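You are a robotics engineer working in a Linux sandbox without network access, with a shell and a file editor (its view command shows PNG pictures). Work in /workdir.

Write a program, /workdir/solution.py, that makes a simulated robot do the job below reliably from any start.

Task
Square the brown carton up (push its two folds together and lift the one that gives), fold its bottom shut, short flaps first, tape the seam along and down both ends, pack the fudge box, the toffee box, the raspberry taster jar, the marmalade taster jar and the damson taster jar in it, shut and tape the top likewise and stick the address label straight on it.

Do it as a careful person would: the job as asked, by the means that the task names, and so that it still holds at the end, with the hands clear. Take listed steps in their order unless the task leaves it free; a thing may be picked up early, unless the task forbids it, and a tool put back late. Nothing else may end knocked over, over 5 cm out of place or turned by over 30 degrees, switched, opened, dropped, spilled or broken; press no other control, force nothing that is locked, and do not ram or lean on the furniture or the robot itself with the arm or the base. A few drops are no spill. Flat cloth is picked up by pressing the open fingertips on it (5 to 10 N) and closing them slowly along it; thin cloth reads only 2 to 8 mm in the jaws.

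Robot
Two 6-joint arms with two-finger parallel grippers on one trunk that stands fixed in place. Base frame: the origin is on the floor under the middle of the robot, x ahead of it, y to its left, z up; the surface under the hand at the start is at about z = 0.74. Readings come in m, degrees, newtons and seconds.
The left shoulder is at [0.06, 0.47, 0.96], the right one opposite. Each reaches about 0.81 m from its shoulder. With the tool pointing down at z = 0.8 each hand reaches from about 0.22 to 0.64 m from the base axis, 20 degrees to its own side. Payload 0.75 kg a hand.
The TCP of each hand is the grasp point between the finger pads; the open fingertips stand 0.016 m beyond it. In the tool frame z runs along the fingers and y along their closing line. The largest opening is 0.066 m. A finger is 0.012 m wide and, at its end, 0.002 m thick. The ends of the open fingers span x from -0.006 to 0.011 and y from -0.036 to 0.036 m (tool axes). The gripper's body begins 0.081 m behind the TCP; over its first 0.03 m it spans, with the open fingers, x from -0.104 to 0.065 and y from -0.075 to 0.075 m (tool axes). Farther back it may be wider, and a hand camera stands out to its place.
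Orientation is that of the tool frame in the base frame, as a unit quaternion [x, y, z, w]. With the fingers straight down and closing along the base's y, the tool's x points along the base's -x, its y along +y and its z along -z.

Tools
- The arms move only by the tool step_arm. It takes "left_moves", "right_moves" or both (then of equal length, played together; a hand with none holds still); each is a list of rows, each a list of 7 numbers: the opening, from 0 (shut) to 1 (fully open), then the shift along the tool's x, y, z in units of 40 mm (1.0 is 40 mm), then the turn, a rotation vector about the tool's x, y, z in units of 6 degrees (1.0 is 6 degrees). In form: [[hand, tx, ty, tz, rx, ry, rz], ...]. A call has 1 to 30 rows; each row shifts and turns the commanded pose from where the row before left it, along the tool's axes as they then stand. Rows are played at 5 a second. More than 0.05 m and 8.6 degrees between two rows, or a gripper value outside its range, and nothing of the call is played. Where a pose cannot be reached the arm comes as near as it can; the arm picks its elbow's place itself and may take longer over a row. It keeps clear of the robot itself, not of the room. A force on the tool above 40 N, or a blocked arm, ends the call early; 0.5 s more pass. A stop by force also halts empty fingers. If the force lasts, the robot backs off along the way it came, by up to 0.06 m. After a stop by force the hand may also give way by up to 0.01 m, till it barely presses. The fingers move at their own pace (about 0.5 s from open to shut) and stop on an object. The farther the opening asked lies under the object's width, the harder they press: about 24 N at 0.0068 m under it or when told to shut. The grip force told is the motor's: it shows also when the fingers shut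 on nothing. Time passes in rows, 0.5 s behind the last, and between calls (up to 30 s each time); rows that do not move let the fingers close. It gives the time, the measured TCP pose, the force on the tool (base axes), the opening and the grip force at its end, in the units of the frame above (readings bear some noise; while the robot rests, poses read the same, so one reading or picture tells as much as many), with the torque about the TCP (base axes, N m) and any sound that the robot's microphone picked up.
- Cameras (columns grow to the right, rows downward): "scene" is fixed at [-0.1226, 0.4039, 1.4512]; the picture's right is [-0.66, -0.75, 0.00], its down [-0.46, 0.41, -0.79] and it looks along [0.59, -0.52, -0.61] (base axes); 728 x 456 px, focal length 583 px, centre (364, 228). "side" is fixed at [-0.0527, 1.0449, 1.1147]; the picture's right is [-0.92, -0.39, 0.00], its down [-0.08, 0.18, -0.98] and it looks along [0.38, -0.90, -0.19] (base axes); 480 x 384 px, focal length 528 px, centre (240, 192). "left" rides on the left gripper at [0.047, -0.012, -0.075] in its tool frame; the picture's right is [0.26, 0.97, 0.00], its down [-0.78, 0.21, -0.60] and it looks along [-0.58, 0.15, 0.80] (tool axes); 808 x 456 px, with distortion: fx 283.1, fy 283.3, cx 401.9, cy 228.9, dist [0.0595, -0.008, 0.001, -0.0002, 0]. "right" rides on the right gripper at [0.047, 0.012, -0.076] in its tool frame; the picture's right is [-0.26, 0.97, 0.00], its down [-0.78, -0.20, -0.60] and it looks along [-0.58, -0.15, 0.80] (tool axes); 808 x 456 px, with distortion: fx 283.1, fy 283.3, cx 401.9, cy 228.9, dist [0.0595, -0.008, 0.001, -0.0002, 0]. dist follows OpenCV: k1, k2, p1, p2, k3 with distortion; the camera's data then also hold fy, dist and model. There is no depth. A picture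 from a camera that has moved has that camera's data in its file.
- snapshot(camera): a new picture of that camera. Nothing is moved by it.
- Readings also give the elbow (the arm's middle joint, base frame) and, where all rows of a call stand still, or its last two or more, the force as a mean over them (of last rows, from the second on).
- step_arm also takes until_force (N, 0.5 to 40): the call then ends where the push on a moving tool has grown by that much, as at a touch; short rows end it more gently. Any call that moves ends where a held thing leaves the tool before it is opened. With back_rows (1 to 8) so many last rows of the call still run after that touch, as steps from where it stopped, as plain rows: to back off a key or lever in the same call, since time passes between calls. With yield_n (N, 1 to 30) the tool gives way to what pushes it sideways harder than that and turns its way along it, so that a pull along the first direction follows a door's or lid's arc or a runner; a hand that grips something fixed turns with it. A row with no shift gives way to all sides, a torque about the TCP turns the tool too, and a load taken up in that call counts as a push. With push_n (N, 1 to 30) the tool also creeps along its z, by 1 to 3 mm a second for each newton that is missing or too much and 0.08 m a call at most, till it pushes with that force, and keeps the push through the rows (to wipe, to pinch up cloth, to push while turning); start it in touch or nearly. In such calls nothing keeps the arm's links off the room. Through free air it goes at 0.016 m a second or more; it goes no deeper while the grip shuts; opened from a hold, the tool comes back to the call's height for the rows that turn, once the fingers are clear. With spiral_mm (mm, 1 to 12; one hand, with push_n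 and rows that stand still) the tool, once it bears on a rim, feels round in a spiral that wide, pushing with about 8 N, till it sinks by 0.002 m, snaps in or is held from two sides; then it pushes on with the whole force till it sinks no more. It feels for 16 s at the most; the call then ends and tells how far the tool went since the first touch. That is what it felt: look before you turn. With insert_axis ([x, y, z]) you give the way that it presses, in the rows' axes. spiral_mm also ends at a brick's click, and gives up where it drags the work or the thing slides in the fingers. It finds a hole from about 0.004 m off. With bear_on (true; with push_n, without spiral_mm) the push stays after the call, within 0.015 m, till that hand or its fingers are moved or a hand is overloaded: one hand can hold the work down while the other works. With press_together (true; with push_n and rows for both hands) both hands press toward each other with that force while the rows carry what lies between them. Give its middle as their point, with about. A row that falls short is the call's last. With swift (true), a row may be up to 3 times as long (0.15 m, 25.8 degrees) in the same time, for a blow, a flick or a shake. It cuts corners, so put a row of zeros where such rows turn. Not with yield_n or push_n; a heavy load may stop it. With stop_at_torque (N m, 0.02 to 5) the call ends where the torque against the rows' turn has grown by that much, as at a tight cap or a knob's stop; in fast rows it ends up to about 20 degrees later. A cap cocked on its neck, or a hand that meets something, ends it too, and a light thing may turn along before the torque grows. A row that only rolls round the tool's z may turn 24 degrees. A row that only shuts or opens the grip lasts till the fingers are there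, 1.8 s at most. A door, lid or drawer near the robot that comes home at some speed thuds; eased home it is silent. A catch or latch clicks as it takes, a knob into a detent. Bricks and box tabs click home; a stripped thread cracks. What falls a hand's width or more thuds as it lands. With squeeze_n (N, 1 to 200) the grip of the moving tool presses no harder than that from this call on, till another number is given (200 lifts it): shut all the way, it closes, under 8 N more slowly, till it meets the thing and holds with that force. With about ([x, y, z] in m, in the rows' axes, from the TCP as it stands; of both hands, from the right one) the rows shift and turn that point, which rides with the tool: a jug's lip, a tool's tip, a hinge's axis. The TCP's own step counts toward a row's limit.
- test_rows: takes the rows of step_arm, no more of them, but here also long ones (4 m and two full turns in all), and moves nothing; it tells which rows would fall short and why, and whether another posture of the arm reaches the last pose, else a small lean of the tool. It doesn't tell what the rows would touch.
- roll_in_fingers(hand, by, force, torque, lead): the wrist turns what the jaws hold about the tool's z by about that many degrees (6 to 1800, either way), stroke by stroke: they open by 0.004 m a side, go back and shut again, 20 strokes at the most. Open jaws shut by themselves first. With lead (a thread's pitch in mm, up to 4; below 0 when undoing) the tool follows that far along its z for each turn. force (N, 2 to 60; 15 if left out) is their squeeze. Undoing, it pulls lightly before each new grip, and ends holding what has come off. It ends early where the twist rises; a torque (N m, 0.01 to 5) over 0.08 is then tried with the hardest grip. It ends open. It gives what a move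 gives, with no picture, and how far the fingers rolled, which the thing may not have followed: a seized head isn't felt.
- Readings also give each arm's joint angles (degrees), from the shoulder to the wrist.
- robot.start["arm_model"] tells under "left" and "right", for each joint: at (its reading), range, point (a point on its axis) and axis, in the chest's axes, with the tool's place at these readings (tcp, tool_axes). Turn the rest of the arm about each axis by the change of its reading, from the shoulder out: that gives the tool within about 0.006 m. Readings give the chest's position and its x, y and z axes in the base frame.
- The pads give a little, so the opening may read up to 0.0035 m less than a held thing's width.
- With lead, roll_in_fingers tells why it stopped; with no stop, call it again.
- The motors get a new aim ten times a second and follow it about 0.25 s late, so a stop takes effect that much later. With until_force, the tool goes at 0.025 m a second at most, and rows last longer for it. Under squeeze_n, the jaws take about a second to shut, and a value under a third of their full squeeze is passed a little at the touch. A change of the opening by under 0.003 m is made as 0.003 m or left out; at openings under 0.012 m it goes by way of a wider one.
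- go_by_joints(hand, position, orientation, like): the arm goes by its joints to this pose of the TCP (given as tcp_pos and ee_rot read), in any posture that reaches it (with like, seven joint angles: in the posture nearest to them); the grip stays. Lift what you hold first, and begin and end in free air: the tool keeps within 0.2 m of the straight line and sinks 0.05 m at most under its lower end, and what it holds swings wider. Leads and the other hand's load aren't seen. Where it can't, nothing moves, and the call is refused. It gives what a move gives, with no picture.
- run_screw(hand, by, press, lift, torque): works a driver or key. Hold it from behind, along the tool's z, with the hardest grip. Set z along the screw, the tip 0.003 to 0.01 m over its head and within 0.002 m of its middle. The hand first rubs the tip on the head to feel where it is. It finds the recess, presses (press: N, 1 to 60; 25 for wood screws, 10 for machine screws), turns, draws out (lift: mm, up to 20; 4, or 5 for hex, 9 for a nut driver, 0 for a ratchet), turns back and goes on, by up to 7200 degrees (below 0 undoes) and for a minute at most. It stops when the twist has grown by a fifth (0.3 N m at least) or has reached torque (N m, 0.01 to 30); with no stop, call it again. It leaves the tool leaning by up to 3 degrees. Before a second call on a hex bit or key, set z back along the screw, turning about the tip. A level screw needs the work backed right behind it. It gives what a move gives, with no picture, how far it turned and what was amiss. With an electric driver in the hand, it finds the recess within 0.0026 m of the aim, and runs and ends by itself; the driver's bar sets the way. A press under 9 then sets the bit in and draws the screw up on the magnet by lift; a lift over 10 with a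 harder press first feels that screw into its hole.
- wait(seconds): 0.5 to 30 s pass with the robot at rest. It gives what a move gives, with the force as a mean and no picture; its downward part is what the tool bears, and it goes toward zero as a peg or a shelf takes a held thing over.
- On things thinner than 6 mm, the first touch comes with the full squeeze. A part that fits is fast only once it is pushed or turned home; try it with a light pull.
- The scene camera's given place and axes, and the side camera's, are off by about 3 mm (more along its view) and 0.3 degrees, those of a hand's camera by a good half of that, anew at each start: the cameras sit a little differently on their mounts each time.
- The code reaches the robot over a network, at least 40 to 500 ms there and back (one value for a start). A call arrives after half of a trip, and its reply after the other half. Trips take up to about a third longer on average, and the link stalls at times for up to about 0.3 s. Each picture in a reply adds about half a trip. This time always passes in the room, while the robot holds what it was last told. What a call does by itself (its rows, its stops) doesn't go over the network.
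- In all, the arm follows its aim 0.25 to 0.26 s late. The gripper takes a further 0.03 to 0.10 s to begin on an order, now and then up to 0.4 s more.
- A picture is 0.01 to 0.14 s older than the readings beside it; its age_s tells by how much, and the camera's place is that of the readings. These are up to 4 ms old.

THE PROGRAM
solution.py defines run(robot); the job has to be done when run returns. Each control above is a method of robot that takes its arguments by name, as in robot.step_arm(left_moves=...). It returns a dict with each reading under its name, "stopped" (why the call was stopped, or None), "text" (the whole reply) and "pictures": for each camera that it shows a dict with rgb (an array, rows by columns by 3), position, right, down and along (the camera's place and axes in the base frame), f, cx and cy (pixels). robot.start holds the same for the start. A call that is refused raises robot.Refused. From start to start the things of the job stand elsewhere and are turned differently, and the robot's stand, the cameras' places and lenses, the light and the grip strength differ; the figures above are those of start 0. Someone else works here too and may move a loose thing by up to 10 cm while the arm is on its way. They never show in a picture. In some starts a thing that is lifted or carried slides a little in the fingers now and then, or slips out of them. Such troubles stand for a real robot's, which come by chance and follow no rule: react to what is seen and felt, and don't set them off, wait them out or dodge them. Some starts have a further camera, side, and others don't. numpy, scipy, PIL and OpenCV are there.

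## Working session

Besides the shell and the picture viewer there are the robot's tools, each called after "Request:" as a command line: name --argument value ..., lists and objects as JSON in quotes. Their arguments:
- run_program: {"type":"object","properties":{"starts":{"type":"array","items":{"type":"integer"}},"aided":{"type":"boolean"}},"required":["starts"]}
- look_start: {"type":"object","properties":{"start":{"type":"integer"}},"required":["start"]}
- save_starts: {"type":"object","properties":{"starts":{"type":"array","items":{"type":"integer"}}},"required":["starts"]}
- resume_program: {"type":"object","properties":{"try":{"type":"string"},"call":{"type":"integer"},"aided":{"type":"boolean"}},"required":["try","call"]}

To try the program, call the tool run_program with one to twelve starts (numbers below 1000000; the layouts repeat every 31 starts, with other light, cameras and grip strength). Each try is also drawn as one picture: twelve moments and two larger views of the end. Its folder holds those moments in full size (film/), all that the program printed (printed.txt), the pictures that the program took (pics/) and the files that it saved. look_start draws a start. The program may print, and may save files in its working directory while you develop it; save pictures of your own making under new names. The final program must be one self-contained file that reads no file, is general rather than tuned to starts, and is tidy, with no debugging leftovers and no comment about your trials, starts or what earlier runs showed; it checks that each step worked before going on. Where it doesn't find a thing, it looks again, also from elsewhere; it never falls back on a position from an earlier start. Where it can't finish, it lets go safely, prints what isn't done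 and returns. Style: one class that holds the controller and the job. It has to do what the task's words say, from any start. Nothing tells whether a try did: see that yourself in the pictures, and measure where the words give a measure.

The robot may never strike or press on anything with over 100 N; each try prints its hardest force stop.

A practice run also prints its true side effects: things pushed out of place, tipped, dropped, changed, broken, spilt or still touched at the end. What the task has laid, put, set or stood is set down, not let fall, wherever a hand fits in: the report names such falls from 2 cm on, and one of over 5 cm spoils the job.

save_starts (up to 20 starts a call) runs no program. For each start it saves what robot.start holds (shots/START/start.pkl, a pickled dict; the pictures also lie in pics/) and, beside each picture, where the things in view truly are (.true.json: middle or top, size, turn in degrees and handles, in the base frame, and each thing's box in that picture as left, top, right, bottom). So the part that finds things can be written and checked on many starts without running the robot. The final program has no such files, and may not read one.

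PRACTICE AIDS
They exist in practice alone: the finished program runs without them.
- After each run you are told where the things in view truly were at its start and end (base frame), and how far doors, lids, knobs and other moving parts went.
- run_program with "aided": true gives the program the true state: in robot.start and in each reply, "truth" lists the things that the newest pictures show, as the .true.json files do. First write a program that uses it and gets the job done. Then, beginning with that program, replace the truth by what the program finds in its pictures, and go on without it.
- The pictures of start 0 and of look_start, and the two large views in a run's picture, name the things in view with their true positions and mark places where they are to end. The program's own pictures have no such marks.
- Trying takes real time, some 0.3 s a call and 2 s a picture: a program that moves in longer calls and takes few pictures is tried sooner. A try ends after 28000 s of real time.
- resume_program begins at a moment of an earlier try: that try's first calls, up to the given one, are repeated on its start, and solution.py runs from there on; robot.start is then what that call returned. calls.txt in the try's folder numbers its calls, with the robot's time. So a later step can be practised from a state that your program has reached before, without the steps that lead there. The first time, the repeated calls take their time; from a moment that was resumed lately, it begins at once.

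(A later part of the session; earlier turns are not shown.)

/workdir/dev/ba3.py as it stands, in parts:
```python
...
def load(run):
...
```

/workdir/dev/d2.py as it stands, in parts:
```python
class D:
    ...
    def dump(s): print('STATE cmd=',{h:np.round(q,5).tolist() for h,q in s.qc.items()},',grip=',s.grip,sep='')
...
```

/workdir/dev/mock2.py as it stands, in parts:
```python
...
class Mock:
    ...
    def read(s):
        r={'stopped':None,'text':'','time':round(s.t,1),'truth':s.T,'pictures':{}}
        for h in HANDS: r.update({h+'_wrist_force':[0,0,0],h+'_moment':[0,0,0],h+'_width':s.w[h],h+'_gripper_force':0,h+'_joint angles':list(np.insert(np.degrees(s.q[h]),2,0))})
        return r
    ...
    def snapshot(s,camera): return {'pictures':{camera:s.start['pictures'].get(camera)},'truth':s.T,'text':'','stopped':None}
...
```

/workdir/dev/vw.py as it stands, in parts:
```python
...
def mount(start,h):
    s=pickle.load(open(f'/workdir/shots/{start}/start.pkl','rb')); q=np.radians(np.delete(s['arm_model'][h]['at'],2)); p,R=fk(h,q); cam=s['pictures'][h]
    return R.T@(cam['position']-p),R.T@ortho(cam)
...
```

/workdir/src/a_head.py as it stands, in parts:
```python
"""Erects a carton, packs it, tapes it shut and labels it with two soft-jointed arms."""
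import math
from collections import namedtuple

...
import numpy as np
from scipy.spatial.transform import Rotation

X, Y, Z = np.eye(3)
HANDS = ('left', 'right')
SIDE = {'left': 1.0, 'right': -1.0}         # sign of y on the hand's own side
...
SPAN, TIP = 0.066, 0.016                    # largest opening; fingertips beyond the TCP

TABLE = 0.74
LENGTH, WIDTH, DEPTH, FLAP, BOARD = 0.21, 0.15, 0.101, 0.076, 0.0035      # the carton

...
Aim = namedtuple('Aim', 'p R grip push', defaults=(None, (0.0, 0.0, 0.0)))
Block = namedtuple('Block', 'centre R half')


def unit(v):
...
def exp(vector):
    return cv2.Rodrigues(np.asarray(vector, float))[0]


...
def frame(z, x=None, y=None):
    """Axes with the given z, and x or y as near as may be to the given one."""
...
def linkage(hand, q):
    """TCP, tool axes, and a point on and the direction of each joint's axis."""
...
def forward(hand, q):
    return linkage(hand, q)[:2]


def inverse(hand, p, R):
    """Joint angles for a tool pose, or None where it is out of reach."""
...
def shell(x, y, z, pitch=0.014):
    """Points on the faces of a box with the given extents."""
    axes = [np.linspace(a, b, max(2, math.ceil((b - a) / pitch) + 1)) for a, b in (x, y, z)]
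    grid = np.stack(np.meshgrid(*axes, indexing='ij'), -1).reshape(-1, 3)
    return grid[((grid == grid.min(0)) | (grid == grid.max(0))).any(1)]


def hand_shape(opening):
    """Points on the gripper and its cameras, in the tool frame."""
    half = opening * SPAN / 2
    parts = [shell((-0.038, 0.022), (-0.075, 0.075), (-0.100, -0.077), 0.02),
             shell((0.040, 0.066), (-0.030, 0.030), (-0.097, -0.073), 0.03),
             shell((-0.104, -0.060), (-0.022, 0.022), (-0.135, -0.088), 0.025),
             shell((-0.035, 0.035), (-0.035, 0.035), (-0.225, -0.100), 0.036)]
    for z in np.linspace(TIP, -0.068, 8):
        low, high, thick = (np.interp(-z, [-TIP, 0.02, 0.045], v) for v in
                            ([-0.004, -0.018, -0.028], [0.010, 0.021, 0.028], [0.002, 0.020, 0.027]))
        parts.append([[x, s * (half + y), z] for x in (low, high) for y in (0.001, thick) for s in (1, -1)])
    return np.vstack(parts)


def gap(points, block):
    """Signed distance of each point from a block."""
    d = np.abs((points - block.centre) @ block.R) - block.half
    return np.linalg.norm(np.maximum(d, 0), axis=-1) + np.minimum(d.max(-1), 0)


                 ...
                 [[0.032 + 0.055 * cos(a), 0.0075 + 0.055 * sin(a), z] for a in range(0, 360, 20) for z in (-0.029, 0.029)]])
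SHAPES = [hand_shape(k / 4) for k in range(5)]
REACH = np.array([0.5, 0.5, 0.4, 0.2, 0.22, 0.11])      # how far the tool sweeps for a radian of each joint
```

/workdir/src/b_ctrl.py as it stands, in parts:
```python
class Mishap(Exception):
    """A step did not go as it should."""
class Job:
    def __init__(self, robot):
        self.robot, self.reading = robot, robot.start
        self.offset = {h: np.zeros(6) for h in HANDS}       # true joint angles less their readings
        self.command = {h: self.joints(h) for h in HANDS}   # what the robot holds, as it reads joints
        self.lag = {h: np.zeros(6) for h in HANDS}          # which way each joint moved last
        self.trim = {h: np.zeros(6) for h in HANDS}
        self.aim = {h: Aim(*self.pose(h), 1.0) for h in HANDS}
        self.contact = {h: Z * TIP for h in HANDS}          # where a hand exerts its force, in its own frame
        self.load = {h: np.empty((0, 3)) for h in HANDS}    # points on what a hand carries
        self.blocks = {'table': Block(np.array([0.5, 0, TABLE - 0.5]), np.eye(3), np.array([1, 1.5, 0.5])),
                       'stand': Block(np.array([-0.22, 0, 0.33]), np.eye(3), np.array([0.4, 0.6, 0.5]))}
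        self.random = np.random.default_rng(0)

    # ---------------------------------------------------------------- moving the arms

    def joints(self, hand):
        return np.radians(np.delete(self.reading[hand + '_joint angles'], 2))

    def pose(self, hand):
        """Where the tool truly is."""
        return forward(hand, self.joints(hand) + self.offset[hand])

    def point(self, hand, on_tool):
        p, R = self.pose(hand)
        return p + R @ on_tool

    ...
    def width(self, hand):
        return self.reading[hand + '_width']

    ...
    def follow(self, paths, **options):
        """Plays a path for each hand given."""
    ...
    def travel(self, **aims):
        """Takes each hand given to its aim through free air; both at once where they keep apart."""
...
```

View /workdir/pics/a.png

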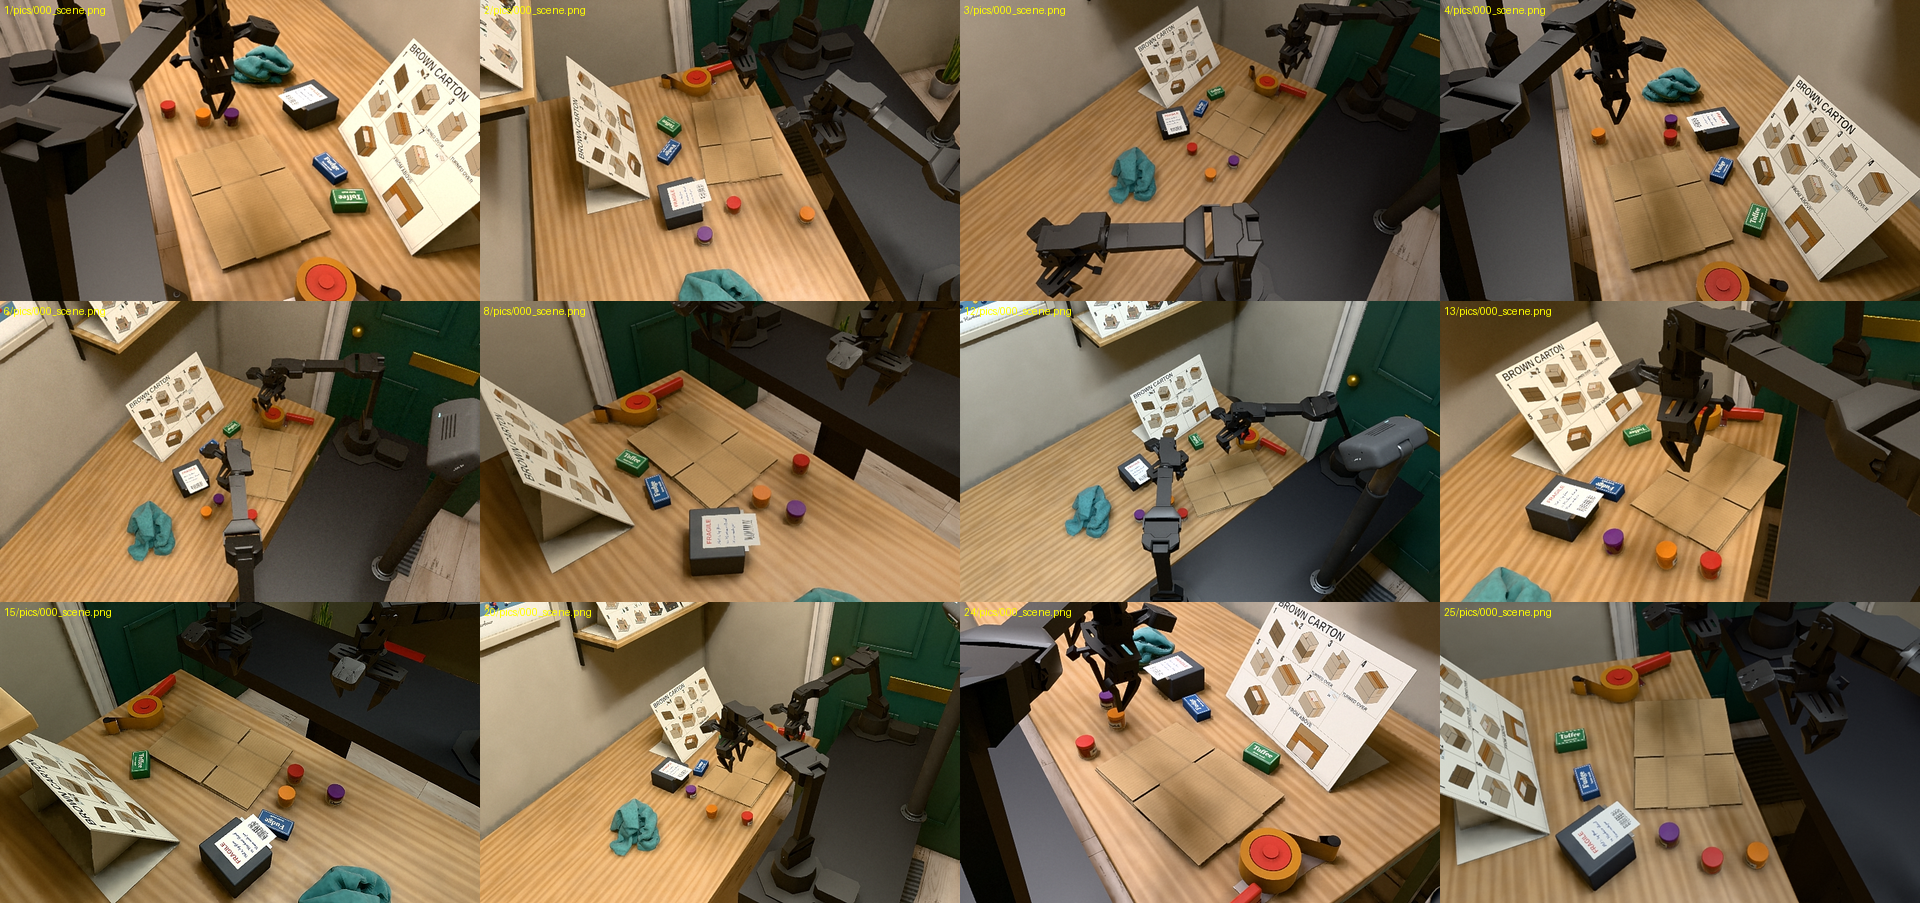

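```bash
cd /workdir; cat dev/ba.py dev/ba2.py; ls runs/*/ba.pkl; r=$(ls runs/*/ba.pkl | head -1); tail -22 $(dirname $r)/solution.py | cut -c1-260; python3 - <<'E'
import pickle,json,glob,numpy as np
np.set_printoptions(suppress=True,precision=3,linewidth=200)
for i in (0,1,2,8,20):
    s=pickle.load(open(f'/workdir/shots/{i}/start.pkl','rb'))
    print(i,s['chest position'],s['chest axes'][0],s['arm_model']['left']['point'][1],s['left_tcp_pos'],s['right_tcp_pos'],{k:(round(v['f']),v['rgb'].shape[:2],np.round(v.get('dist',[0])[:2],3)) for k,v in s['pictures'].items()})
print(s.keys(),s['pictures']['left'].keys())
E
```

```text
import sys; sys.path.insert(0,'dev')
from kin import *
import pickle, itertools
from scipy.optimize import least_squares
from scipy.sparse import lil_matrix
np.set_printoptions(suppress=True,precision=2,linewidth=200)
run=sys.argv[1]
log=pickle.load(open(f'runs/{run}/cal.pkl','rb'))
sift=cv2.SIFT_create(contrastThreshold=0.012)
V=[]
for h,last,cam,truth,cmd in log:
    g=cv2.cvtColor(cam['rgb'],cv2.COLOR_RGB2GRAY)
    m=cv2.erode((cv2.GaussianBlur(g,(0,0),3)>45).astype(np.uint8),np.ones((5,5)))
    k,de=sift.detectAndCompute(g,m)
    uv=np.array([a.pt for a in k]); K=np.array([[cam['f'],0,cam['cx']],[0,cam.get('fy',cam['f']),cam['cy']],[0,0,1]])
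    xy=cv2.undistortPoints(uv[:,None],K,np.array(cam.get('dist',[0,0,0,0,0.]),float))[:,0]
    R=np.column_stack([cam['right'],cam['down'],cam['along']]); u,_,v=np.linalg.svd(R)
    de=np.sqrt(de/de.sum(1,keepdims=True))
    V.append(dict(h=h,xy=xy,uv=uv,de=de.astype(np.float32),R=u@v,c=np.array(cam['position']),last=last,f=cam['f'],cmd=cmd))
bf=cv2.BFMatcher(); M={}
for i,j in itertools.combinations(range(len(V)),2):
    m=[a for a,b in bf.knnMatch(V[i]['de'],V[j]['de'],k=2) if a.distance<0.72*b.distance]
    if len(m)<12: continue
    a=np.array([x.queryIdx for x in m]); b=np.array([x.trainIdx for x in m])
    E,inl=cv2.findEssentialMat(V[i]['xy'][a],V[j]['xy'][b],np.eye(3),cv2.RANSAC,0.999,1.2/283)
    if inl is None or inl.sum()<10: continue
    M[i,j]=(a[inl[:,0]>0],b[inl[:,0]>0])
par={}
def find(x):
    while par.setdefault(x,x)!=x: par[x]=par[par[x]]; x=par[x]
    return x
for (i,j),(a,b) in M.items():
    for x,y in zip(a,b): par[find((i,x))]=find((j,y))
T={}
for x in list(par): T.setdefault(find(x),[]).append(x)
T=[t for t in T.values() if len(t)>=3 and len({i for i,_ in t})==len(t)]
print(len(M),'pairs',len(T),'tracks',np.bincount([i for t in T for i,_ in t],minlength=len(V)))
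for v in V: del v['de']
pickle.dump((V,T),open(f'runs/{run}/tracks.pkl','wb'))
import sys; sys.path.insert(0,'dev')
from kin import *
import pickle
np.set_printoptions(suppress=True,precision=2,linewidth=200)
run=sys.argv[1]
V,T=pickle.load(open(f'runs/{run}/tracks.pkl','rb'))
ci=np.array([i for t in T for i,_ in t]); pi=np.array([k for k,t in enumerate(T) for _ in t]); xy=np.array([V[i]['xy'][a] for t in T for i,a in t])
R=np.array([v['R'] for v in V]); C=np.array([v['c'] for v in V]); R0,C0=R.copy(),C.copy()
d=np.einsum('nij,nj->ni',R[ci],np.c_[xy,np.ones(len(xy))]); d/=np.linalg.norm(d,axis=1)[:,None]
A=np.eye(3)-d[:,:,None]*d[:,None]; H=np.zeros((len(T),3,3)); b=np.zeros((len(T),3))
np.add.at(H,pi,A); np.add.at(b,pi,np.einsum('nij,nj->ni',A,C[ci]))
X=np.linalg.solve(H+1e-3*np.eye(3),(b+1e-3*np.array([.6,-.1,.77]))[...,None])[...,0]
n=len(V); m=len(T)
for it in range(60):
    Q=np.einsum('nji,nj->ni',R[ci],X[pi]-C[ci]); z=np.maximum(Q[:,2],0.02)
    r=(Q[:,:2]/z[:,None]-xy)*283; e=np.linalg.norm(r,axis=1)
    sc=max(0.6,20*0.8**it); w=(Q[:,2]>0.03)/(1+(e/sc)**2)
    J=np.zeros((len(e),2,3)); J[:,0,0]=J[:,1,1]=1/z; J[:,:,2]=-Q[:,:2]/z[:,None]**2; J*=283
    JX=np.einsum('nij,nkj->nik',J,R[ci]); Jw=np.cross(JX,(X[pi]-C[ci])[:,None,:]); Jc=np.concatenate([-JX,Jw],2)
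    U=np.zeros((n,6,6)); Vv=np.zeros((m,3,3)); W=np.zeros((m,n,6,3)); gc=np.zeros((n,6)); gp=np.zeros((m,3))
    np.add.at(U,ci,np.einsum('n,nai,naj->nij',w,Jc,Jc)); np.add.at(Vv,pi,np.einsum('n,nai,naj->nij',w,JX,JX))
    W[pi,ci]=np.einsum('n,nai,naj->nij',w,Jc,JX); np.add.at(gc,ci,np.einsum('n,nai,na->ni',w,Jc,r)); np.add.at(gp,pi,np.einsum('n,nai,na->ni',w,JX,r))
    pw=np.array([1/0.03**2]*3+[1/0.3**2]*3)
    for k in range(n):
        U[k]+=np.diag(pw); gc[k]+=pw*np.r_[C[k]-C0[k],lg(R[k]@R0[k].T)]
    Vi=np.linalg.inv(Vv+np.eye(3)*100); W=W.reshape(m,6*n,3); WV=W@Vi
    S=-np.einsum('pik,pjk->ij',WV,W,optimize=True)
    for k in range(n): S[6*k:6*k+6,6*k:6*k+6]+=U[k]
    dc=-np.linalg.solve(S,gc.ravel()-np.einsum('pik,pk->i',WV,gp)); dp=-np.einsum('pij,pj->pi',Vi,gp+np.einsum('pik,i->pk',W,dc))
    dc=dc.reshape(n,6); X+=dp; C+=dc[:,:3]; R=np.array([rv(a)@b for a,b in zip(dc[:,3:],R)])
print('median err',np.median(e),(e<1.5).mean())
good=np.bincount(pi,e<1.0)>=4
pickle.dump((V,R,C,X[good]),open(f'runs/{run}/ba.pkl','wb'))
for k in list(range(0,n,4)):
    v=V[k]
    if v['h']=='scene': print('scene',(C[k]-C0[k])*1000,np.degrees(lg(R[k]@R0[k].T))); continue
    Rt=Rot.from_quat(v['last'][v['h']+'_ee_rot']).as_matrix()
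    print(v['h'][0],(C[k]-C0[k])*1000,np.degrees(lg(R[k]@R0[k].T)),'tool',np.degrees(Rt.T@lg(R[k]@R0[k].T)))
runs/005_start0/ba.pkl
runs/005_start1/ba.pkl
def run(robot):
    d=D(robot); d.quiet=True
    rng=np.random.default_rng(int(abs(robot.start['left_tcp_pos'][0])*1e4))
    log=[]
    d.jmove(left=park('left'),right=park('right'))
    for h in SIDE:
        s=SIDE[h]; k=0
        while k<28:
            p=np.array([rng.uniform(0.28,0.56),rng.uniform(-0.15,0.40)*-s,rng.uniform(0.90,1.05)])
            t=np.array([rng.uniform(0.5,0.72),rng.uniform(-0.3,0.1),0.76])
            v=unit([-0.58,-0.15*s,0.8]); a=unit(t-p-[0,0,0.07])
            if k%4==3: a=unit(a+[0,0,-1.0])
            R=rv(a*rng.uniform(-1.2,1.2))@frame(a,x=[-1,0,-0.5])@frame(v,x=[1,0,0]).T
            q=ik(h,p,R)
            if margin(q)<8 or q[4]<0.25 or R[2,2]>-0.3: continue
            P=d.jpath(h,p,R)
            if min(x[0][2] for x in P)<0.89 or max(x[0][0] for x in P)>0.58: continue
            d.play({h:P+[P[-1]]}); r=robot.snapshot(camera=h); k+=1
            log.append((h,dict(d.last),r['pictures'][h],r['truth'],d.cmd[h]))
        d.jmove(**{h:park(h)})
    r=robot.snapshot(camera='scene'); log.append(('scene',dict(d.last),r['pictures']['scene'],r['truth'],None))
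    pickle.dump(log,open('cal.pkl','wb'))
0 [-0.0001, 0.0, 0.9599] [1.0, -0.0004, 0.0] [0.06, 0.47, 0.0] [0.3356, 0.1084, 1.026] [0.3673, -0.1992, 1.0228] {'scene': (583, (456, 728), array([0])), 'right': (283, (456, 808), array([ 0.06 , -0.008])), 'left': (283, (456, 808), array([ 0.06 , -0.008])), 'side': (528, (384, 480), array([0]))}
1 [0.0001, 0.0002, 0.9599] [1.0, -0.0004, 0.0] [0.06, 0.47, 0.0] [0.3511, 0.2268, 1.0577] [0.33, -0.1246, 1.056] {'scene': (613, (456, 728), array([0])), 'right': (283, (456, 808), array([ 0.06 , -0.008])), 'left': (283, (456, 808), array([ 0.06 , -0.008])), 'side': (387, (384, 480), array([0]))}
2 [-0.0001, 0.0001, 0.9599] [1.0, -0.0004, 0.0] [0.06, 0.47, 0.0] [0.2834, 0.052, 1.0586] [0.3694, -0.2658, 1.013] {'scene': (626, (456, 728), array([0])), 'right': (283, (456, 808), array([ 0.06 , -0.008])), 'left': (283, (456, 808), array([ 0.06 , -0.008])), 'side': (496, (384, 480), array([0]))}
8 [-0.0001, -0.0, 0.9601] [1.0, 0.0, 0.0] [0.06, 0.47, 0.0] [0.3274, 0.1318, 1.0187] [0.3918, -0.2159, 1.0278] {'scene': (543, (456, 728), array([0])), 'right': (283, (456, 808), array([ 0.06 , -0.008])), 'left': (283, (456, 808), array([ 0.06 , -0.008])), 'side': (404, (384, 480), array([0]))}
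20 [-0.0003, -0.0001, 0.96] [1.0, -0.0004, 0.0] [0.06, 0.47, 0.0] [0.35, 0.3184, 1.0609] [0.2832, -0.0508, 0.9483] {'scene': (626, (456, 728), array([0])), 'right': (283, (456, 808), array([ 0.06 , -0.008])), 'left': (283, (456, 808), array([ 0.06 , -0.008])), 'side': (433, (384, 480), array([0]))}
dict_keys(['stopped', 'text', 'time', 'left_tcp_pos', 'left_ee_rot', 'left_wrist_force', 'left_moment', 'left_width', 'left_gripper_force', 'left_joint angles', 'left_elbow', 'right_tcp_pos', 'right_ee_rot', 'right_wrist_force', 'right_moment', 'right_width', 'right_gripper_force', 'right_joint angles', 'right_elbow', 'chest position', 'chest axes', 'pictures', 'arm_model']) dict_keys(['position', 'right', 'down', 'along', 'f', 'cx', 'cy', 'fy', 'dist', 'model', 'age_s', 'rgb'])
```

```bash
cd /workdir; cat > /tmp/c1.py <<'E'
exec(open('/workdir/dev/geo.py').read())
import pickle,itertools,time,sys
from scipy.optimize import least_squares
sys.path.insert(0,'/workdir/dev'); from cal0 import CAL
def prep(run):
    log=pickle.load(open(f'runs/{run}/cal.pkl','rb')); sift=cv2.SIFT_create(1200,contrastThreshold=0.012); V=[]
    for h,last,cam,truth,cmd in log[:-1]:
        g=cv2.cvtColor(cam['rgb'],cv2.COLOR_RGB2GRAY); m=cv2.erode((cv2.GaussianBlur(g,(0,0),3)>45).astype(np.uint8),np.ones((5,5)))
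        k,de=sift.detectAndCompute(g,m); uv=np.array([a.pt for a in k]); K=np.array([[cam['f'],0,cam['cx']],[0,cam['fy'],cam['cy']],[0,0,1]])
        xy=cv2.undistortPoints(uv[:,None],K,np.array(cam['dist'],float))[:,0]
        R=Rotation.from_matrix(np.column_stack([cam['right'],cam['down'],cam['along']])).as_matrix(); q=np.radians(np.delete(last[h+'_joint angles'],2)); p,Rt=forward(h,q)
        V.append(dict(h=h,q=q,xy=xy,de=np.sqrt(de/de.sum(1,keepdims=True)),cm=Rt.T@(cam['position']-p),Rm=Rt.T@R))
    M={}; bf=cv2.BFMatcher()
    for i,j in itertools.combinations(range(len(V)),2):
        m=np.array([(a.queryIdx,a.trainIdx) for a,b in bf.knnMatch(V[i]['de'],V[j]['de'],k=2) if a.distance<0.72*b.distance]).reshape(-1,2)
        if len(m)<12: continue
        E,inl=cv2.findEssentialMat(V[i]['xy'][m[:,0]],V[j]['xy'][m[:,1]],np.eye(3),cv2.RANSAC,0.999,1.2/283)
        if inl is not None and inl.sum()>=10: M[i,j]=m[inl[:,0]>0]
    return V,M
pickle.dump({s:prep(f'005_start{s}') for s in (0,1)},open('/tmp/prep.pkl','wb'))
E
python3 /tmp/c1.py
cat > /tmp/c2.py <<'E'
exec(open('/workdir/dev/geo.py').read())
import pickle,itertools,time,sys
from scipy.optimize import least_squares
sys.path.insert(0,'/workdir/dev'); from cal0 import CAL
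D=pickle.load(open('/tmp/prep.pkl','rb'))
def cal(V,M,use):
    I=[];J=[];A=[];B=[]
    for (i,j),m in M.items():
        if i in use and j in use:
            m=m[:60]; I+=[i]*len(m); J+=[j]*len(m); A.append(V[i]['xy'][m[:,0]]); B.append(V[j]['xy'][m[:,1]])
    A,B=(np.c_[np.vstack(a),np.ones(len(I))] for a in (A,B)); A/=np.linalg.norm(A,axis=1)[:,None]; B/=np.linalg.norm(B,axis=1)[:,None]; I=np.array(I); J=np.array(J)
    S=np.tile([0.015,0.015,0.015,0.04,0.04,0.04]+[0.0025]*3+[0.003]*3,2)
    def res(x):
        y=(x*S).reshape(2,12); C=np.zeros((len(V),3)); R=np.zeros((len(V),3,3))
        for k in use:
            v=V[k]; z=y[int(v['h']=='right')]; p,Rt=forward(v['h'],v['q']+z[:6]); C[k]=p+Rt@(v['cm']+z[6:9]); R[k]=Rt@exp(z[9:])@v['Rm']
        a,b,t=np.einsum('nij,nj->ni',R[I],A),np.einsum('nij,nj->ni',R[J],B),C[J]-C[I]
        u,w=np.cross(t,a),np.cross(t,b)
        return np.r_[(u*b).sum(1)/np.sqrt((u*u+w*w).sum(1))*283,x*0.5]
    x=np.zeros(24)
    for sc in (10,3,1,0.5): r=least_squares(res,x,loss='cauchy',f_scale=sc,max_nfev=12); x=r.x
    return (x*S).reshape(2,12),len(I),np.median(np.abs(r.fun))
g=np.random.default_rng(1)
T=[(h,inverse(h,np.array([x,y*SIDE[h],0.8]),frame(-Z,x=-X))) for h in HANDS for x in (0.3,0.45) for y in (0.1,0.35)]
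def err(y,s,ref=None):
    e=np.array([forward(h,q+y[int(h=='right'),:6])[0]-forward(h,q+(np.radians(CAL[s][h][0]) if ref is None else ref[int(h=='right'),:6]))[0] for h,q in T])*1000
    return np.abs(e).max(0).round(1)
for s,(V,M) in D.items():
    t=time.time(); ref,n,med=cal(V,M,set(range(56))); print(s,'all',n,med,err(ref,s),time.time()-t)
    for k in (6,9,12):
        for _ in range(4):
            use=set(g.choice(28,k,replace=False))|set(28+g.choice(28,k,replace=False)); y,n,med=cal(V,M,use); print(' ',k,n,round(med,2),err(y,s),err(y,s,ref))
E
python3 /tmp/c2.py
```

```text
0 all 29640 0.2578813376441207 [1.  1.  3.3] 5.139150857925415
  6 1201 0.21 [1.  1.4 2.2] [0.5 0.5 2.3]
  6 803 0.28 [1.3 0.5 1.8] [1.7 1.1 1.5]
  6 1092 0.23 [1.5 0.5 6.1] [0.9 1.1 2.8]
  6 1559 0.2 [0.9 0.9 2.5] [0.5 0.3 0.8]
  9 2983 0.23 [1.2 0.7 2.8] [0.5 0.4 0.6]
  9 2876 0.26 [1.2 0.7 3.8] [0.3 0.3 0.5]
  9 2863 0.24 [1.6 0.9 0.5] [1.3 0.7 2.8]
  9 2571 0.25 [1.1 0.9 2.4] [0.6 0.3 0.9]
  12 4569 0.27 [1.3 0.7 2.4] [0.8 0.6 0.9]
  12 4277 0.3 [0.3 0.5 3.4] [1.  0.6 1.2]
  12 4357 0.27 [0.8 1.4 1.4] [0.5 0.7 1.9]
  12 5587 0.24 [1.  1.  2.9] [0.3 0.2 0.4]
1 all 41994 0.22937304012221205 [0.2 0.4 0.5] 11.05243182182312
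  6 1345 0.21 [0.3 0.5 2.1] [0.5 0.9 1.9]
  6 2072 0.17 [1.3 1.4 1. ] [1.5 1.7 0.9]
  6 1704 0.21 [0.5 0.6 1.7] [0.7 0.9 1.5]
  6 2479 0.18 [1.3 2.6 0.5] [1.5 2.9 0.3]
  9 4236 0.22 [1.  1.4 1.8] [0.8 1.  1.3]
  9 5483 0.2 [0.4 0.9 2.1] [0.3 0.6 1.9]
  9 4269 0.2 [1.  0.5 1.1] [0.9 0.4 1.3]
  9 3724 0.22 [1.  0.8 0.9] [0.9 0.5 0.7]
  12 6665 0.24 [1.1 0.8 2.1] [1.  0.4 1.6]
  12 8135 0.2 [1.  0.7 0.6] [1.  0.9 1.1]
  12 7852 0.2 [0.5 0.3 1.2] [0.4 0.3 0.7]
  12 6487 0.21 [0.3 0.2 0.7] [0.2 0.3 0.2]
```

```bash
cd /workdir; python3 - <<'E'
s=open('/tmp/c2.py').read()
s=s.replace('''        return np.r_[(u*b).sum(1)/np.sqrt((u*u+w*w).sum(1))*283,x*0.5]''','''        n=np.cross(a,b); nn=(n*n).sum(1)+1e-9; dist=(w*n).sum(1)/nn; z=C[I,2]+a[:,2]*dist
        global ZZ; ZZ=(z,np.sqrt(nn)/np.abs(dist),C[I]+a*dist[:,None])
        return np.r_[(u*b).sum(1)/np.sqrt((u*u+w*w).sum(1))*283,x*0.5,(z-lev)[on]*wt[on]]''')
s=s.replace('''    x=np.zeros(24)
''','''    x=np.zeros(24); lev=wt=np.zeros(len(I)); on=wt>0
''')
s=s.replace('''    return (x*S)''','''    z,wt,P=ZZ; wt=wt*283; lev=np.where(z>0.78,0.815,0.74); on=(np.abs(z-lev)<0.007)&(wt>300)&(P[:,0]<0.72)&(P[:,0]>0.3)&(lev>LV)
    if len(use)>50: print([ (l,(on&(lev==l)).sum(),np.percentile((z-lev)[on&(lev==l)]*1000,[25,50,75])) for l in (0.74,0.815) if (on&(lev==l)).any()])
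    for sc in (1,0.5): r=least_squares(res,x,loss='cauchy',f_scale=sc,max_nfev=12); x=r.x
    return (x*S)''')
s=s.replace("g=np.random.default_rng(1)","g=np.random.default_rng(1); LV=float(sys.argv[1])").replace("(6,9,12)","(6,9)")
open('/tmp/c3.py','w').write(s)
E
python3 /tmp/c3.py 0; python3 /tmp/c3.py 0.8
```

```text
[(0.74, np.int64(458), array([-3.15 , -0.818,  3.666])), (0.815, np.int64(314), array([-3.025, -1.505,  0.013]))]
0 all 29640 0.265907992788875 [1.1 1.  2.6] 8.49698281288147
  6 1201 0.22 [1.2 1.4 2.6] [0.5 0.5 1.3]
  6 803 0.28 [1.6 0.7 1.1] [1.9 1.4 1.4]
  6 1092 0.24 [1.7 0.8 4. ] [0.8 1.8 1.4]
  6 1559 0.21 [1.1 1.1 1.6] [0.7 0.2 1. ]
  9 2983 0.24 [1.3 0.7 2. ] [0.6 0.5 0.5]
  9 2876 0.26 [1.2 0.8 3.7] [0.3 0.3 1.2]
  9 2863 0.25 [1.6 0.9 0.8] [1.2 0.6 1.8]
  9 2571 0.25 [1.3 1.  2.1] [0.5 0.3 0.9]
[(0.74, np.int64(449), array([-1.532,  0.819,  2.941])), (0.815, np.int64(118), array([0.548, 2.22 , 3.342]))]
1 all 41994 0.2327693687863031 [0.2 0.4 0.8] 17.267212390899658
  6 1716 0.21 [0.8 0.8 1.7] [0.6 0.5 1.2]
  6 2044 0.18 [1.5 1.2 0.7] [1.6 1.6 0.4]
  6 1385 0.24 [2.9 1.8 1.3] [3.  2.1 0.8]
  6 2004 0.19 [0.9 1.1 2.4] [1.2 1.4 1.9]
  9 4776 0.2 [0.3 0.5 0.5] [0.5 0.8 0.9]
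  9 4850 0.21 [0.9 0.5 1.8] [1.  0.5 1.4]
  9 3730 0.21 [1.2 1.2 0.8] [1.  0.8 0.1]
  9 5055 0.21 [0.9 0.7 0.7] [0.8 1.  1.2]
[(0.815, np.int64(314), array([-3.025, -1.505,  0.013]))]
0 all 29640 0.2613867101411854 [1.1 1.  2.8] 7.84405255317688
  6 1201 0.21 [1.2 1.4 2.7] [0.4 0.5 1.3]
  6 803 0.28 [1.6 0.6 0.9] [2.  1.4 1.9]
  6 1092 0.23 [1.7 0.8 4.2] [0.8 1.8 1.4]
  6 1559 0.2 [0.9 0.9 2.2] [0.5 0.3 0.5]
  9 2983 0.23 [1.4 0.7 2. ] [0.6 0.5 0.8]
  9 2876 0.26 [1.2 0.7 3.8] [0.4 0.4 1. ]
  9 2863 0.25 [1.6 0.9 0.9] [1.2 0.6 1.9]
  9 2571 0.25 [1.3 1.1 1.7] [0.7 0.4 1.1]
[(0.815, np.int64(118), array([0.548, 2.22 , 3.342]))]
1 all 41994 0.22999584006466664 [0.2 0.4 0.6] 18.238070726394653
  6 1716 0.21 [0.8 1.  2.1] [0.6 0.6 1.8]
  6 2044 0.18 [1.1 0.8 0.2] [1.3 1.2 0.8]
  6 1385 0.23 [3.6 2.5 0.8] [3.6 2.8 1.4]
  6 2004 0.19 [0.9 1.1 1.3] [0.9 1.4 1. ]
  9 4776 0.2 [0.3 0.5 0.5] [0.5 0.8 0.9]
  9 4850 0.21 [0.9 0.5 2.1] [1.  0.5 1.7]
  9 3730 0.21 [1.1 1.2 0.4] [1.  0.8 0.2]
  9 5055 0.21 [1.  1.1 1.4] [1.  1.3 1.7]
```

```bash
cd /workdir; cat > /tmp/s1.py <<'E'
exec(open('/workdir/dev/geo.py').read())
import pickle
g=np.random.default_rng(0)
P=np.vstack([pickle.load(open(f'runs/005_start{s}/ba.pkl','rb'))[3] for s in (0,1)]); P=P[(np.abs(P[:,1])<0.8)&(P[:,0]<1.0)&(P[:,2]>0.7)]; P=P[g.choice(len(P),150,replace=False)]
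def cam(h,q,z=np.zeros(12)):
    p,R=forward(h,q+z[:6]); s=SIDE[h]; return p+R@(np.array([0.047,-0.012*s,-0.075])+z[6:9]),R@exp(z[9:])@frame([-0.58,0.15*s,0.8],x=np.array([0.26*s,0.97,0]))
def seen(h,q,P):
    c,R=cam(h,q); Q=(P-c)@R; u,v=Q[:,0]/Q[:,2],Q[:,1]/Q[:,2]; T=(P-c)@forward(h,q)[1]
    return (Q[:,2]>0.05)&(np.abs(u)<1.25)&(np.abs(v)<0.75)&((-T[:,0]<0.45*T[:,2])|(np.abs(T[:,1])<0.25*T[:,2]))
C=[]
while len(C)<400:
    q=np.radians(np.round([g.uniform(-15,55),g.uniform(-30,30),g.uniform(55,125),g.uniform(-60,60),g.uniform(25,110),g.uniform(-90,120)]).astype(int)//5*5.0)
    p,R=forward('left',q); S=p+SHAPES[4]@R.T
    if S[:,2].min()<0.92 or S[:,0].max()>0.60 or S[:,1].min()<0.045 or p[2]>1.12 or R[2,2]>-0.45 or p[0]<0.27: continue
    if seen('left',q,P).sum()+seen('right',q,P).sum()<90: continue
    C.append(q)
G=np.array([[x,y,0.76] for x in np.arange(0.18,0.72,0.06) for y in np.arange(-0.58,0.5,0.06)])
S=np.array([0.015,0.015,0.015,0.04,0.04,0.04]+[0.0025]*3+[0.003]*3)
def info(h,q):
    c,R=cam(h,q); m=seen(h,q,P); Q=(P-c)@R; f=lambda c,R,P:(lambda Q:Q[:,:2]/Q[:,2:])((P-c)@R)*283; f0=f(c,R,P)
    Jc=np.zeros((len(P),2,24)); o=12*(h=='right')
    for k in range(12): z=np.zeros(12); z[k]=S[k]*1e-3; Jc[:,:,o+k]=(f(*cam(h,q,z),P)-f0)*1e3
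    Jp=np.stack([(f(c,R,P+np.eye(3)[k]*1e-6)-f0)*1e6 for k in range(3)],2)
    w=m/1.5; Jc*=w[:,None,None]; Jp*=w[:,None,None]
    d=G-c; cov=seen(h,q,G)*(-d[:,2]/np.linalg.norm(d,axis=1)>0.62)
    return np.einsum('nai,naj->ij',Jc,Jc),np.einsum('nai,naj->nij',Jc,Jp),np.einsum('nai,naj->nij',Jp,Jp),cov*1.0
I=[[a+b for a,b in zip(info('left',q),info('right',q))] for q in C]
T=[]
for h in HANDS:
  for x,y in ((0.3,0.1),(0.5,0.2),(0.4,0.4)):
    q=inverse(h,np.array([x,y*SIDE[h],0.8]),frame(-Z,x=-X)); p,R,pts,ax=linkage(h,q); J=np.zeros((3,24)); J[:,12*(h=='right'):][:,:6]=np.cross(ax,p-pts).T*S[:6]; T.append(J)
T=np.vstack(T)*1000
def ev(idx):
    U,W,V,cov=(sum(I[i][k] for i in idx) for k in range(4)); Sx=U-np.einsum('nij,njk,nlk->il',W,np.linalg.inv(V+np.eye(3)*10),W,optimize=True)+np.eye(24)
    e=np.sqrt(np.einsum('ij,jk,ik->i',T,np.linalg.inv(Sx),T).mean()); return e+3*np.maximum(0,2-cov).mean()+0.5*np.maximum(0,4-cov).mean(),e,(cov<2).mean(),(cov<1).mean()
idx=list(g.choice(400,8,replace=False)); b=ev(idx); print(b)
for it in range(2500):
    j=list(idx); j[g.integers(8)]=g.integers(400)
    if len(set(j))==8:
        v=ev(j)
        if v[0]<b[0]: idx,b=j,v
print(b)
import itertools
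best=min(itertools.permutations(idx),key=lambda o:sum(np.abs(C[a]-C[c]).max() for a,c in zip(o,o[1:]))+np.abs(C[o[0]]-np.radians([45,15,0+80,0,88,45])).max())
for i in best: p,R=forward('left',C[i]); print(np.degrees(C[i]).round().astype(int).tolist(),p,R[:,2])
print(sum(I[i][3] for i in idx).reshape(9,-1).astype(int))
E
time python3 /tmp/s1.py
```

```text
(np.float64(4.070338444879581), np.float64(0.6150752869848441), np.float64(0.45263157894736844), np.float64(0.3105263157894737))
(np.float64(1.2617183397596101), np.float64(0.5011920239701365), np.float64(0.08947368421052632), np.float64(0.03684210526315789))
[50, 5, 80, -15, 100, 30] [0.335 0.222 1.088] [ 0.137  0.233 -0.963]
[45, -25, 120, 0, 55, 65] [0.291 0.239 1.058] [ 0.354 -0.354 -0.866]
[30, 10, 85, 45, 40, 95] [0.495 0.114 1.115] [ 0.399 -0.755 -0.52 ]
[-10, -10, 110, 40, 35, 115] [0.514 0.475 1.099] [ 0.783 -0.236 -0.575]
[-10, 20, 70, 50, 105, 65] [0.487 0.395 1.097] [-0.126 -0.774 -0.621]
[-15, -10, 120, 45, 105, -20] [0.282 0.388 1.053] [-0.284 -0.783 -0.553]
[0, -25, 120, 20, 90, -35] [0.27  0.402 1.044] [-0.082 -0.342 -0.936]
[-10, -30, 120, 5, 65, -55] [0.345 0.504 1.07 ] [ 0.43  -0.004 -0.903]Traceback (most recent call last):
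  File "/tmp/s1.py", line 46, in <module>
    print(sum(I[i][3] for i in idx).reshape(9,-1).astype(int))
          ~~~~~~~~~~~~~~~~~~~~~~~~~~~~~~~~~^^^^^^
ValueError: cannot reshape array of size 190 into shape (9,newaxis)

real	0m4.435s
user	0m4.299s
sys	0m0.067s
```

```bash
cd /workdir; cat > src/c_look.py <<'E'

    # ---------------------------------------------------------------- looking

    def look(self, camera):
        """A new picture, with the arms masked out."""
        data = self.robot.snapshot(camera=camera)['pictures'][camera]
        lens = np.array([[data['f'], 0, data['cx']], [0, data.get('fy', data['f']), data['cy']], [0, 0, 1]])
        place = np.array(data['position']), camera_axes(data)
        if camera in HANDS:
            position, axes = self.mount[camera]
            R = place[1] @ axes.T
            place = inverse(camera, place[0] - R @ position, R)
            place = self.joints(camera) if place is None else place
        view = View(camera, data['rgb'], lens, np.array(data.get('dist', np.zeros(5)), float), place,
                    *self.camera_pose(camera, place), None)
        return view._replace(clear=self.unhidden(view))

    def camera_pose(self, camera, place):
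        """A camera's true position and axes, from its given place or from its arm's joint readings."""
        error = self.mount_error[camera]
        if camera not in HANDS:
            return place[0] + error[:3], exp(error[3:]) @ place[1]
        (p, R), (position, axes) = forward(camera, place + self.offset[camera]), self.mount[camera]
        return p + R @ (position + error[:3]), R @ exp(error[3:]) @ axes

    def unhidden(self, view):
        """The pixels that no arm covers."""
        clear = np.ones(view.rgb.shape[:2], np.uint8)
        for hand in HANDS:
            p, R, joints, _ = linkage(hand, self.joints(hand) + self.offset[hand])
            parts = [p + part @ R.T for part in finger_shapes(self.width(hand)) + [self.load[hand]]]
            if hand != view.camera:
                cube = shell(*[(-0.04, 0.04)] * 3, 1)
                parts += [p + part @ R.T for part in HAND_PARTS]
                parts += [np.vstack([a + (b - a) * t + cube for t in np.linspace(0, 1, 6)])
                          for a, b in ((joints[1], joints[2]), (joints[2], joints[3]))]
            for part in parts:
                pixels, depth = project(view, part)
                if (depth > 0.01).sum() > 2:
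                    cv2.fillConvexPoly(clear, cv2.convexHull(pixels[depth > 0.01].astype(np.int32)), 0)
        return cv2.erode(clear, np.ones((15, 15), np.uint8))

    def survey(self):
        """Pictures of the table from many postures; they also tell the errors of the arms' readings."""
        views = []
        for posture in np.radians(SURVEY):
            self.travel(**{h: Aim(*forward(h, posture + self.offset[h]), 1.0) for h in HANDS})
            self.follow({h: [self.aim[h]] for h in HANDS})
            views += [self.look(h) for h in HANDS]
        return views + [self.look('scene')]

    def calibrate(self, views):
        """Finds the joint offsets and camera mounts with which the rays to matched features meet."""
        first, second, rays = match_features(views)
        if len(first) < 300:
            raise Mishap('the cameras show too little to calibrate the arms')

        def misses(x):
            for h, values in zip(HANDS, x[:24].reshape(2, 12)):
                self.offset[h], self.mount_error[h] = values[:6] * JOINT_ERROR, values[6:] * MOUNT_ERROR
            self.mount_error['scene'] = x[24:] * MOUNT_ERROR * 1.7
            positions, axes = map(np.array, zip(*(self.camera_pose(v.camera, v.place) for v in views)))
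            a, b = (np.einsum('nij,nj->ni', axes[index], ray) for index, ray in zip((first, second), rays))
            u, w = (np.cross(positions[second] - positions[first], ray) for ray in (a, b))
            return np.r_[(u * b).sum(1) / np.sqrt((u * u + w * w).sum(1)) * 283, x * 0.5]
        x = np.zeros(30)
        for pixels in (10, 3, 1, 0.5):
            x = least_squares(misses, x, loss='cauchy', f_scale=pixels, max_nfev=12).x
        if np.median(np.abs(misses(x))) > 0.6:
            raise Mishap('the pictures do not agree with the arms')
        self.aim = {h: Aim(*self.pose(h), 1.0) for h in HANDS}
        return [v._replace(**dict(zip(('position', 'axes'), self.camera_pose(v.camera, v.place)))) for v in views]
E
python3 - <<'E'
s=open('src/a_head.py').read()
s=s.replace("import math\n","import itertools\nimport math\n").replace("from scipy.spatial.transform import Rotation\n","from scipy.optimize import least_squares, minimize\nfrom scipy.spatial.transform import Rotation\n")
s=s.replace('''TABLE = 0.74
''','''# Usual errors of the joints' readings and of a hand camera's place and axes, and postures that show them.
JOINT_ERROR = np.array([0.015, 0.015, 0.015, 0.04, 0.04, 0.04])
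MOUNT_ERROR = np.array([0.0025, 0.0025, 0.0025, 0.003, 0.003, 0.003])
SURVEY = [(45, 12, 78, 0, 80, 45), (50, 5, 80, -15, 100, 30), (45, -25, 120, 0, 55, 65), (30, 10, 85, 45, 40, 95),
          (-10, -10, 110, 40, 35, 115), (-10, 20, 70, 50, 105, 65), (-15, -10, 120, 45, 105, -20),
          (0, -25, 120, 20, 90, -35), (-10, -30, 120, 5, 65, -55)]

TABLE = 0.74
''')
s=s.replace('''Block = namedtuple('Block', 'centre R half')
''','''Block = namedtuple('Block', 'centre R half')
View = namedtuple('View', 'camera rgb lens distortion place position axes clear')
''')
i=s.index('def hand_shape'); k=s.index('def gap(')
s=s[:i]+'''HAND_PARTS = [shell((-0.038, 0.022), (-0.075, 0.075), (-0.100, -0.077), 0.02),      # rail, cameras and wrist
              shell((0.040, 0.066), (-0.030, 0.030), (-0.097, -0.073), 0.03),
              shell((-0.104, -0.060), (-0.022, 0.022), (-0.135, -0.088), 0.025),
              shell((-0.035, 0.035), (-0.035, 0.035), (-0.225, -0.100), 0.036)]


def finger_shapes(width):
    """Points on each finger, in the tool frame."""
    points = []
    for z in np.linspace(TIP, -0.068, 8):
        low, high, thick = (np.interp(-z, [-TIP, 0.02, 0.045], v) for v in
                            ([-0.004, -0.018, -0.028], [0.010, 0.021, 0.028], [0.002, 0.020, 0.027]))
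        points += [[x, width / 2 + y, z] for x in (low, high) for y in (0.001, thick)]
    return [np.array(points) * [1, side, 1] for side in (1, -1)]


'''+s[k:]
s=s.replace("SHAPES = [hand_shape(k / 4) for k in range(5)]","SHAPES = [np.vstack(HAND_PARTS + finger_shapes(SPAN * k / 4)) for k in range(5)]")
open('src/a_head.py','w').write(s)
open('src/a_vision.py','w').write('''

def camera_axes(data):
    return Rotation.from_matrix(np.column_stack([data['right'], data['down'], data['along']])).as_matrix()


def project(view, points):
    """Pixel and depth of each point."""
    local = (points - view.position) @ view.axes
    xy = np.clip(local[..., :2] / np.maximum(local[..., 2:], 1e-3), -50, 50)
    square = np.minimum((xy * xy).sum(-1, keepdims=True), 3.0)
    k1, k2, p1, p2, _ = view.distortion
    xy = xy * (1 + square * (k1 + k2 * square) + 2 * (xy @ [p2, p1])[..., None]) + square * [p2, p1]
    return xy * np.diag(view.lens)[:2] + view.lens[:2, 2], local[..., 2]


def match_features(views):
    """For features seen in two views: the two views' numbers, and the rays in each camera's own frame."""
    sift, found = cv2.SIFT_create(1200, contrastThreshold=0.012), []
    for view in views:
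        keys, marks = sift.detectAndCompute(cv2.cvtColor(view.rgb, cv2.COLOR_RGB2GRAY), view.clear)
        xy = cv2.undistortPoints(cv2.KeyPoint_convert(keys)[:, None], view.lens, view.distortion)[:, 0]
        found.append((xy, np.sqrt(marks / marks.sum(1, keepdims=True))))
    rows = []
    for (i, (a, marks)), (j, (b, others)) in itertools.combinations(enumerate(found), 2):
        pairs = np.array([[*a[m.queryIdx], 1, *b[m.trainIdx], 1, i, j] for m, n in cv2.BFMatcher().knnMatch(marks, others, k=2)
                          if m.distance < 0.72 * n.distance])
        if len(pairs) >= 12:
            agree = cv2.findEssentialMat(pairs[:, 0:2], pairs[:, 3:5], np.eye(3), cv2.RANSAC, 0.999, 0.004)[1]
            if agree is not None and agree.sum() >= 10:
                rows += list(pairs[agree[:, 0] > 0][::1 + agree.sum() // 80])
    rows = np.array(rows).reshape(-1, 8)
    rays = [ray / np.linalg.norm(ray, axis=1, keepdims=True) for ray in (rows[:, 0:3], rows[:, 3:6])]
    return rows[:, 6].astype(int), rows[:, 7].astype(int), rays
''')
s=open('src/b_ctrl.py').read()
s=s.replace('''        self.random = np.random.default_rng(0)
''','''        self.random = np.random.default_rng(0)
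        self.mount, self.mount_error = {}, {camera: np.zeros(6) for camera in (*HANDS, 'scene')}
        for h in HANDS:
            (p, R), data = self.pose(h), robot.start['pictures'][h]
            self.mount[h] = R.T @ (data['position'] - p), R.T @ camera_axes(data)
''')
s=s.replace('''REACH = np.array([0.5, 0.5, 0.4, 0.2, 0.22, 0.11])      # how far the tool sweeps for a radian of each joint
''','')
open('src/b_ctrl.py','w').write(s)
E
head -5 src/b_ctrl.py; tail -5 src/a_head.py; python3 - <<'E'
import pickle,numpy as np
s=pickle.load(open('/workdir/shots/0/start.pkl','rb')); print({k:v for k,v in s['pictures']['left'].items() if k!='rgb'},s['left_joint angles'],s['arm_model']['left']['at'])
E
```

```text
class Mishap(Exception):
    """A step did not go as it should."""


                 shell((0.06, 0.153), (-0.063, -0.02), (-0.029, 0.029), 0.02),
                 [[0.032 + 0.055 * cos(a), 0.0075 + 0.055 * sin(a), z] for a in range(0, 360, 20) for z in (-0.029, 0.029)]])
SHAPES = [np.vstack(HAND_PARTS + finger_shapes(SPAN * k / 4)) for k in range(5)]
REACH = np.array([0.5, 0.5, 0.4, 0.2, 0.22, 0.11])      # how far the tool sweeps for a radian of each joint

{'position': array([0.2894, 0.0956, 1.1014]), 'right': array([-0.2501,  0.9682,  0.0125]), 'down': array([0.7825, 0.1944, 0.5916]), 'along': array([ 0.5703,  0.1577, -0.8061]), 'f': 283.1, 'cx': 401.9, 'cy': 228.9, 'fy': 283.3, 'dist': array([ 0.0595, -0.008 ,  0.001 , -0.0002,  0.    ]), 'model': 'radial', 'age_s': 0.042} [52.7, 19.8, 0.0, 69.5, 0.1, 91.6, 52.3] [52.67, 19.78, 0.0, 69.52, 0.07, 91.59, 52.34]
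```

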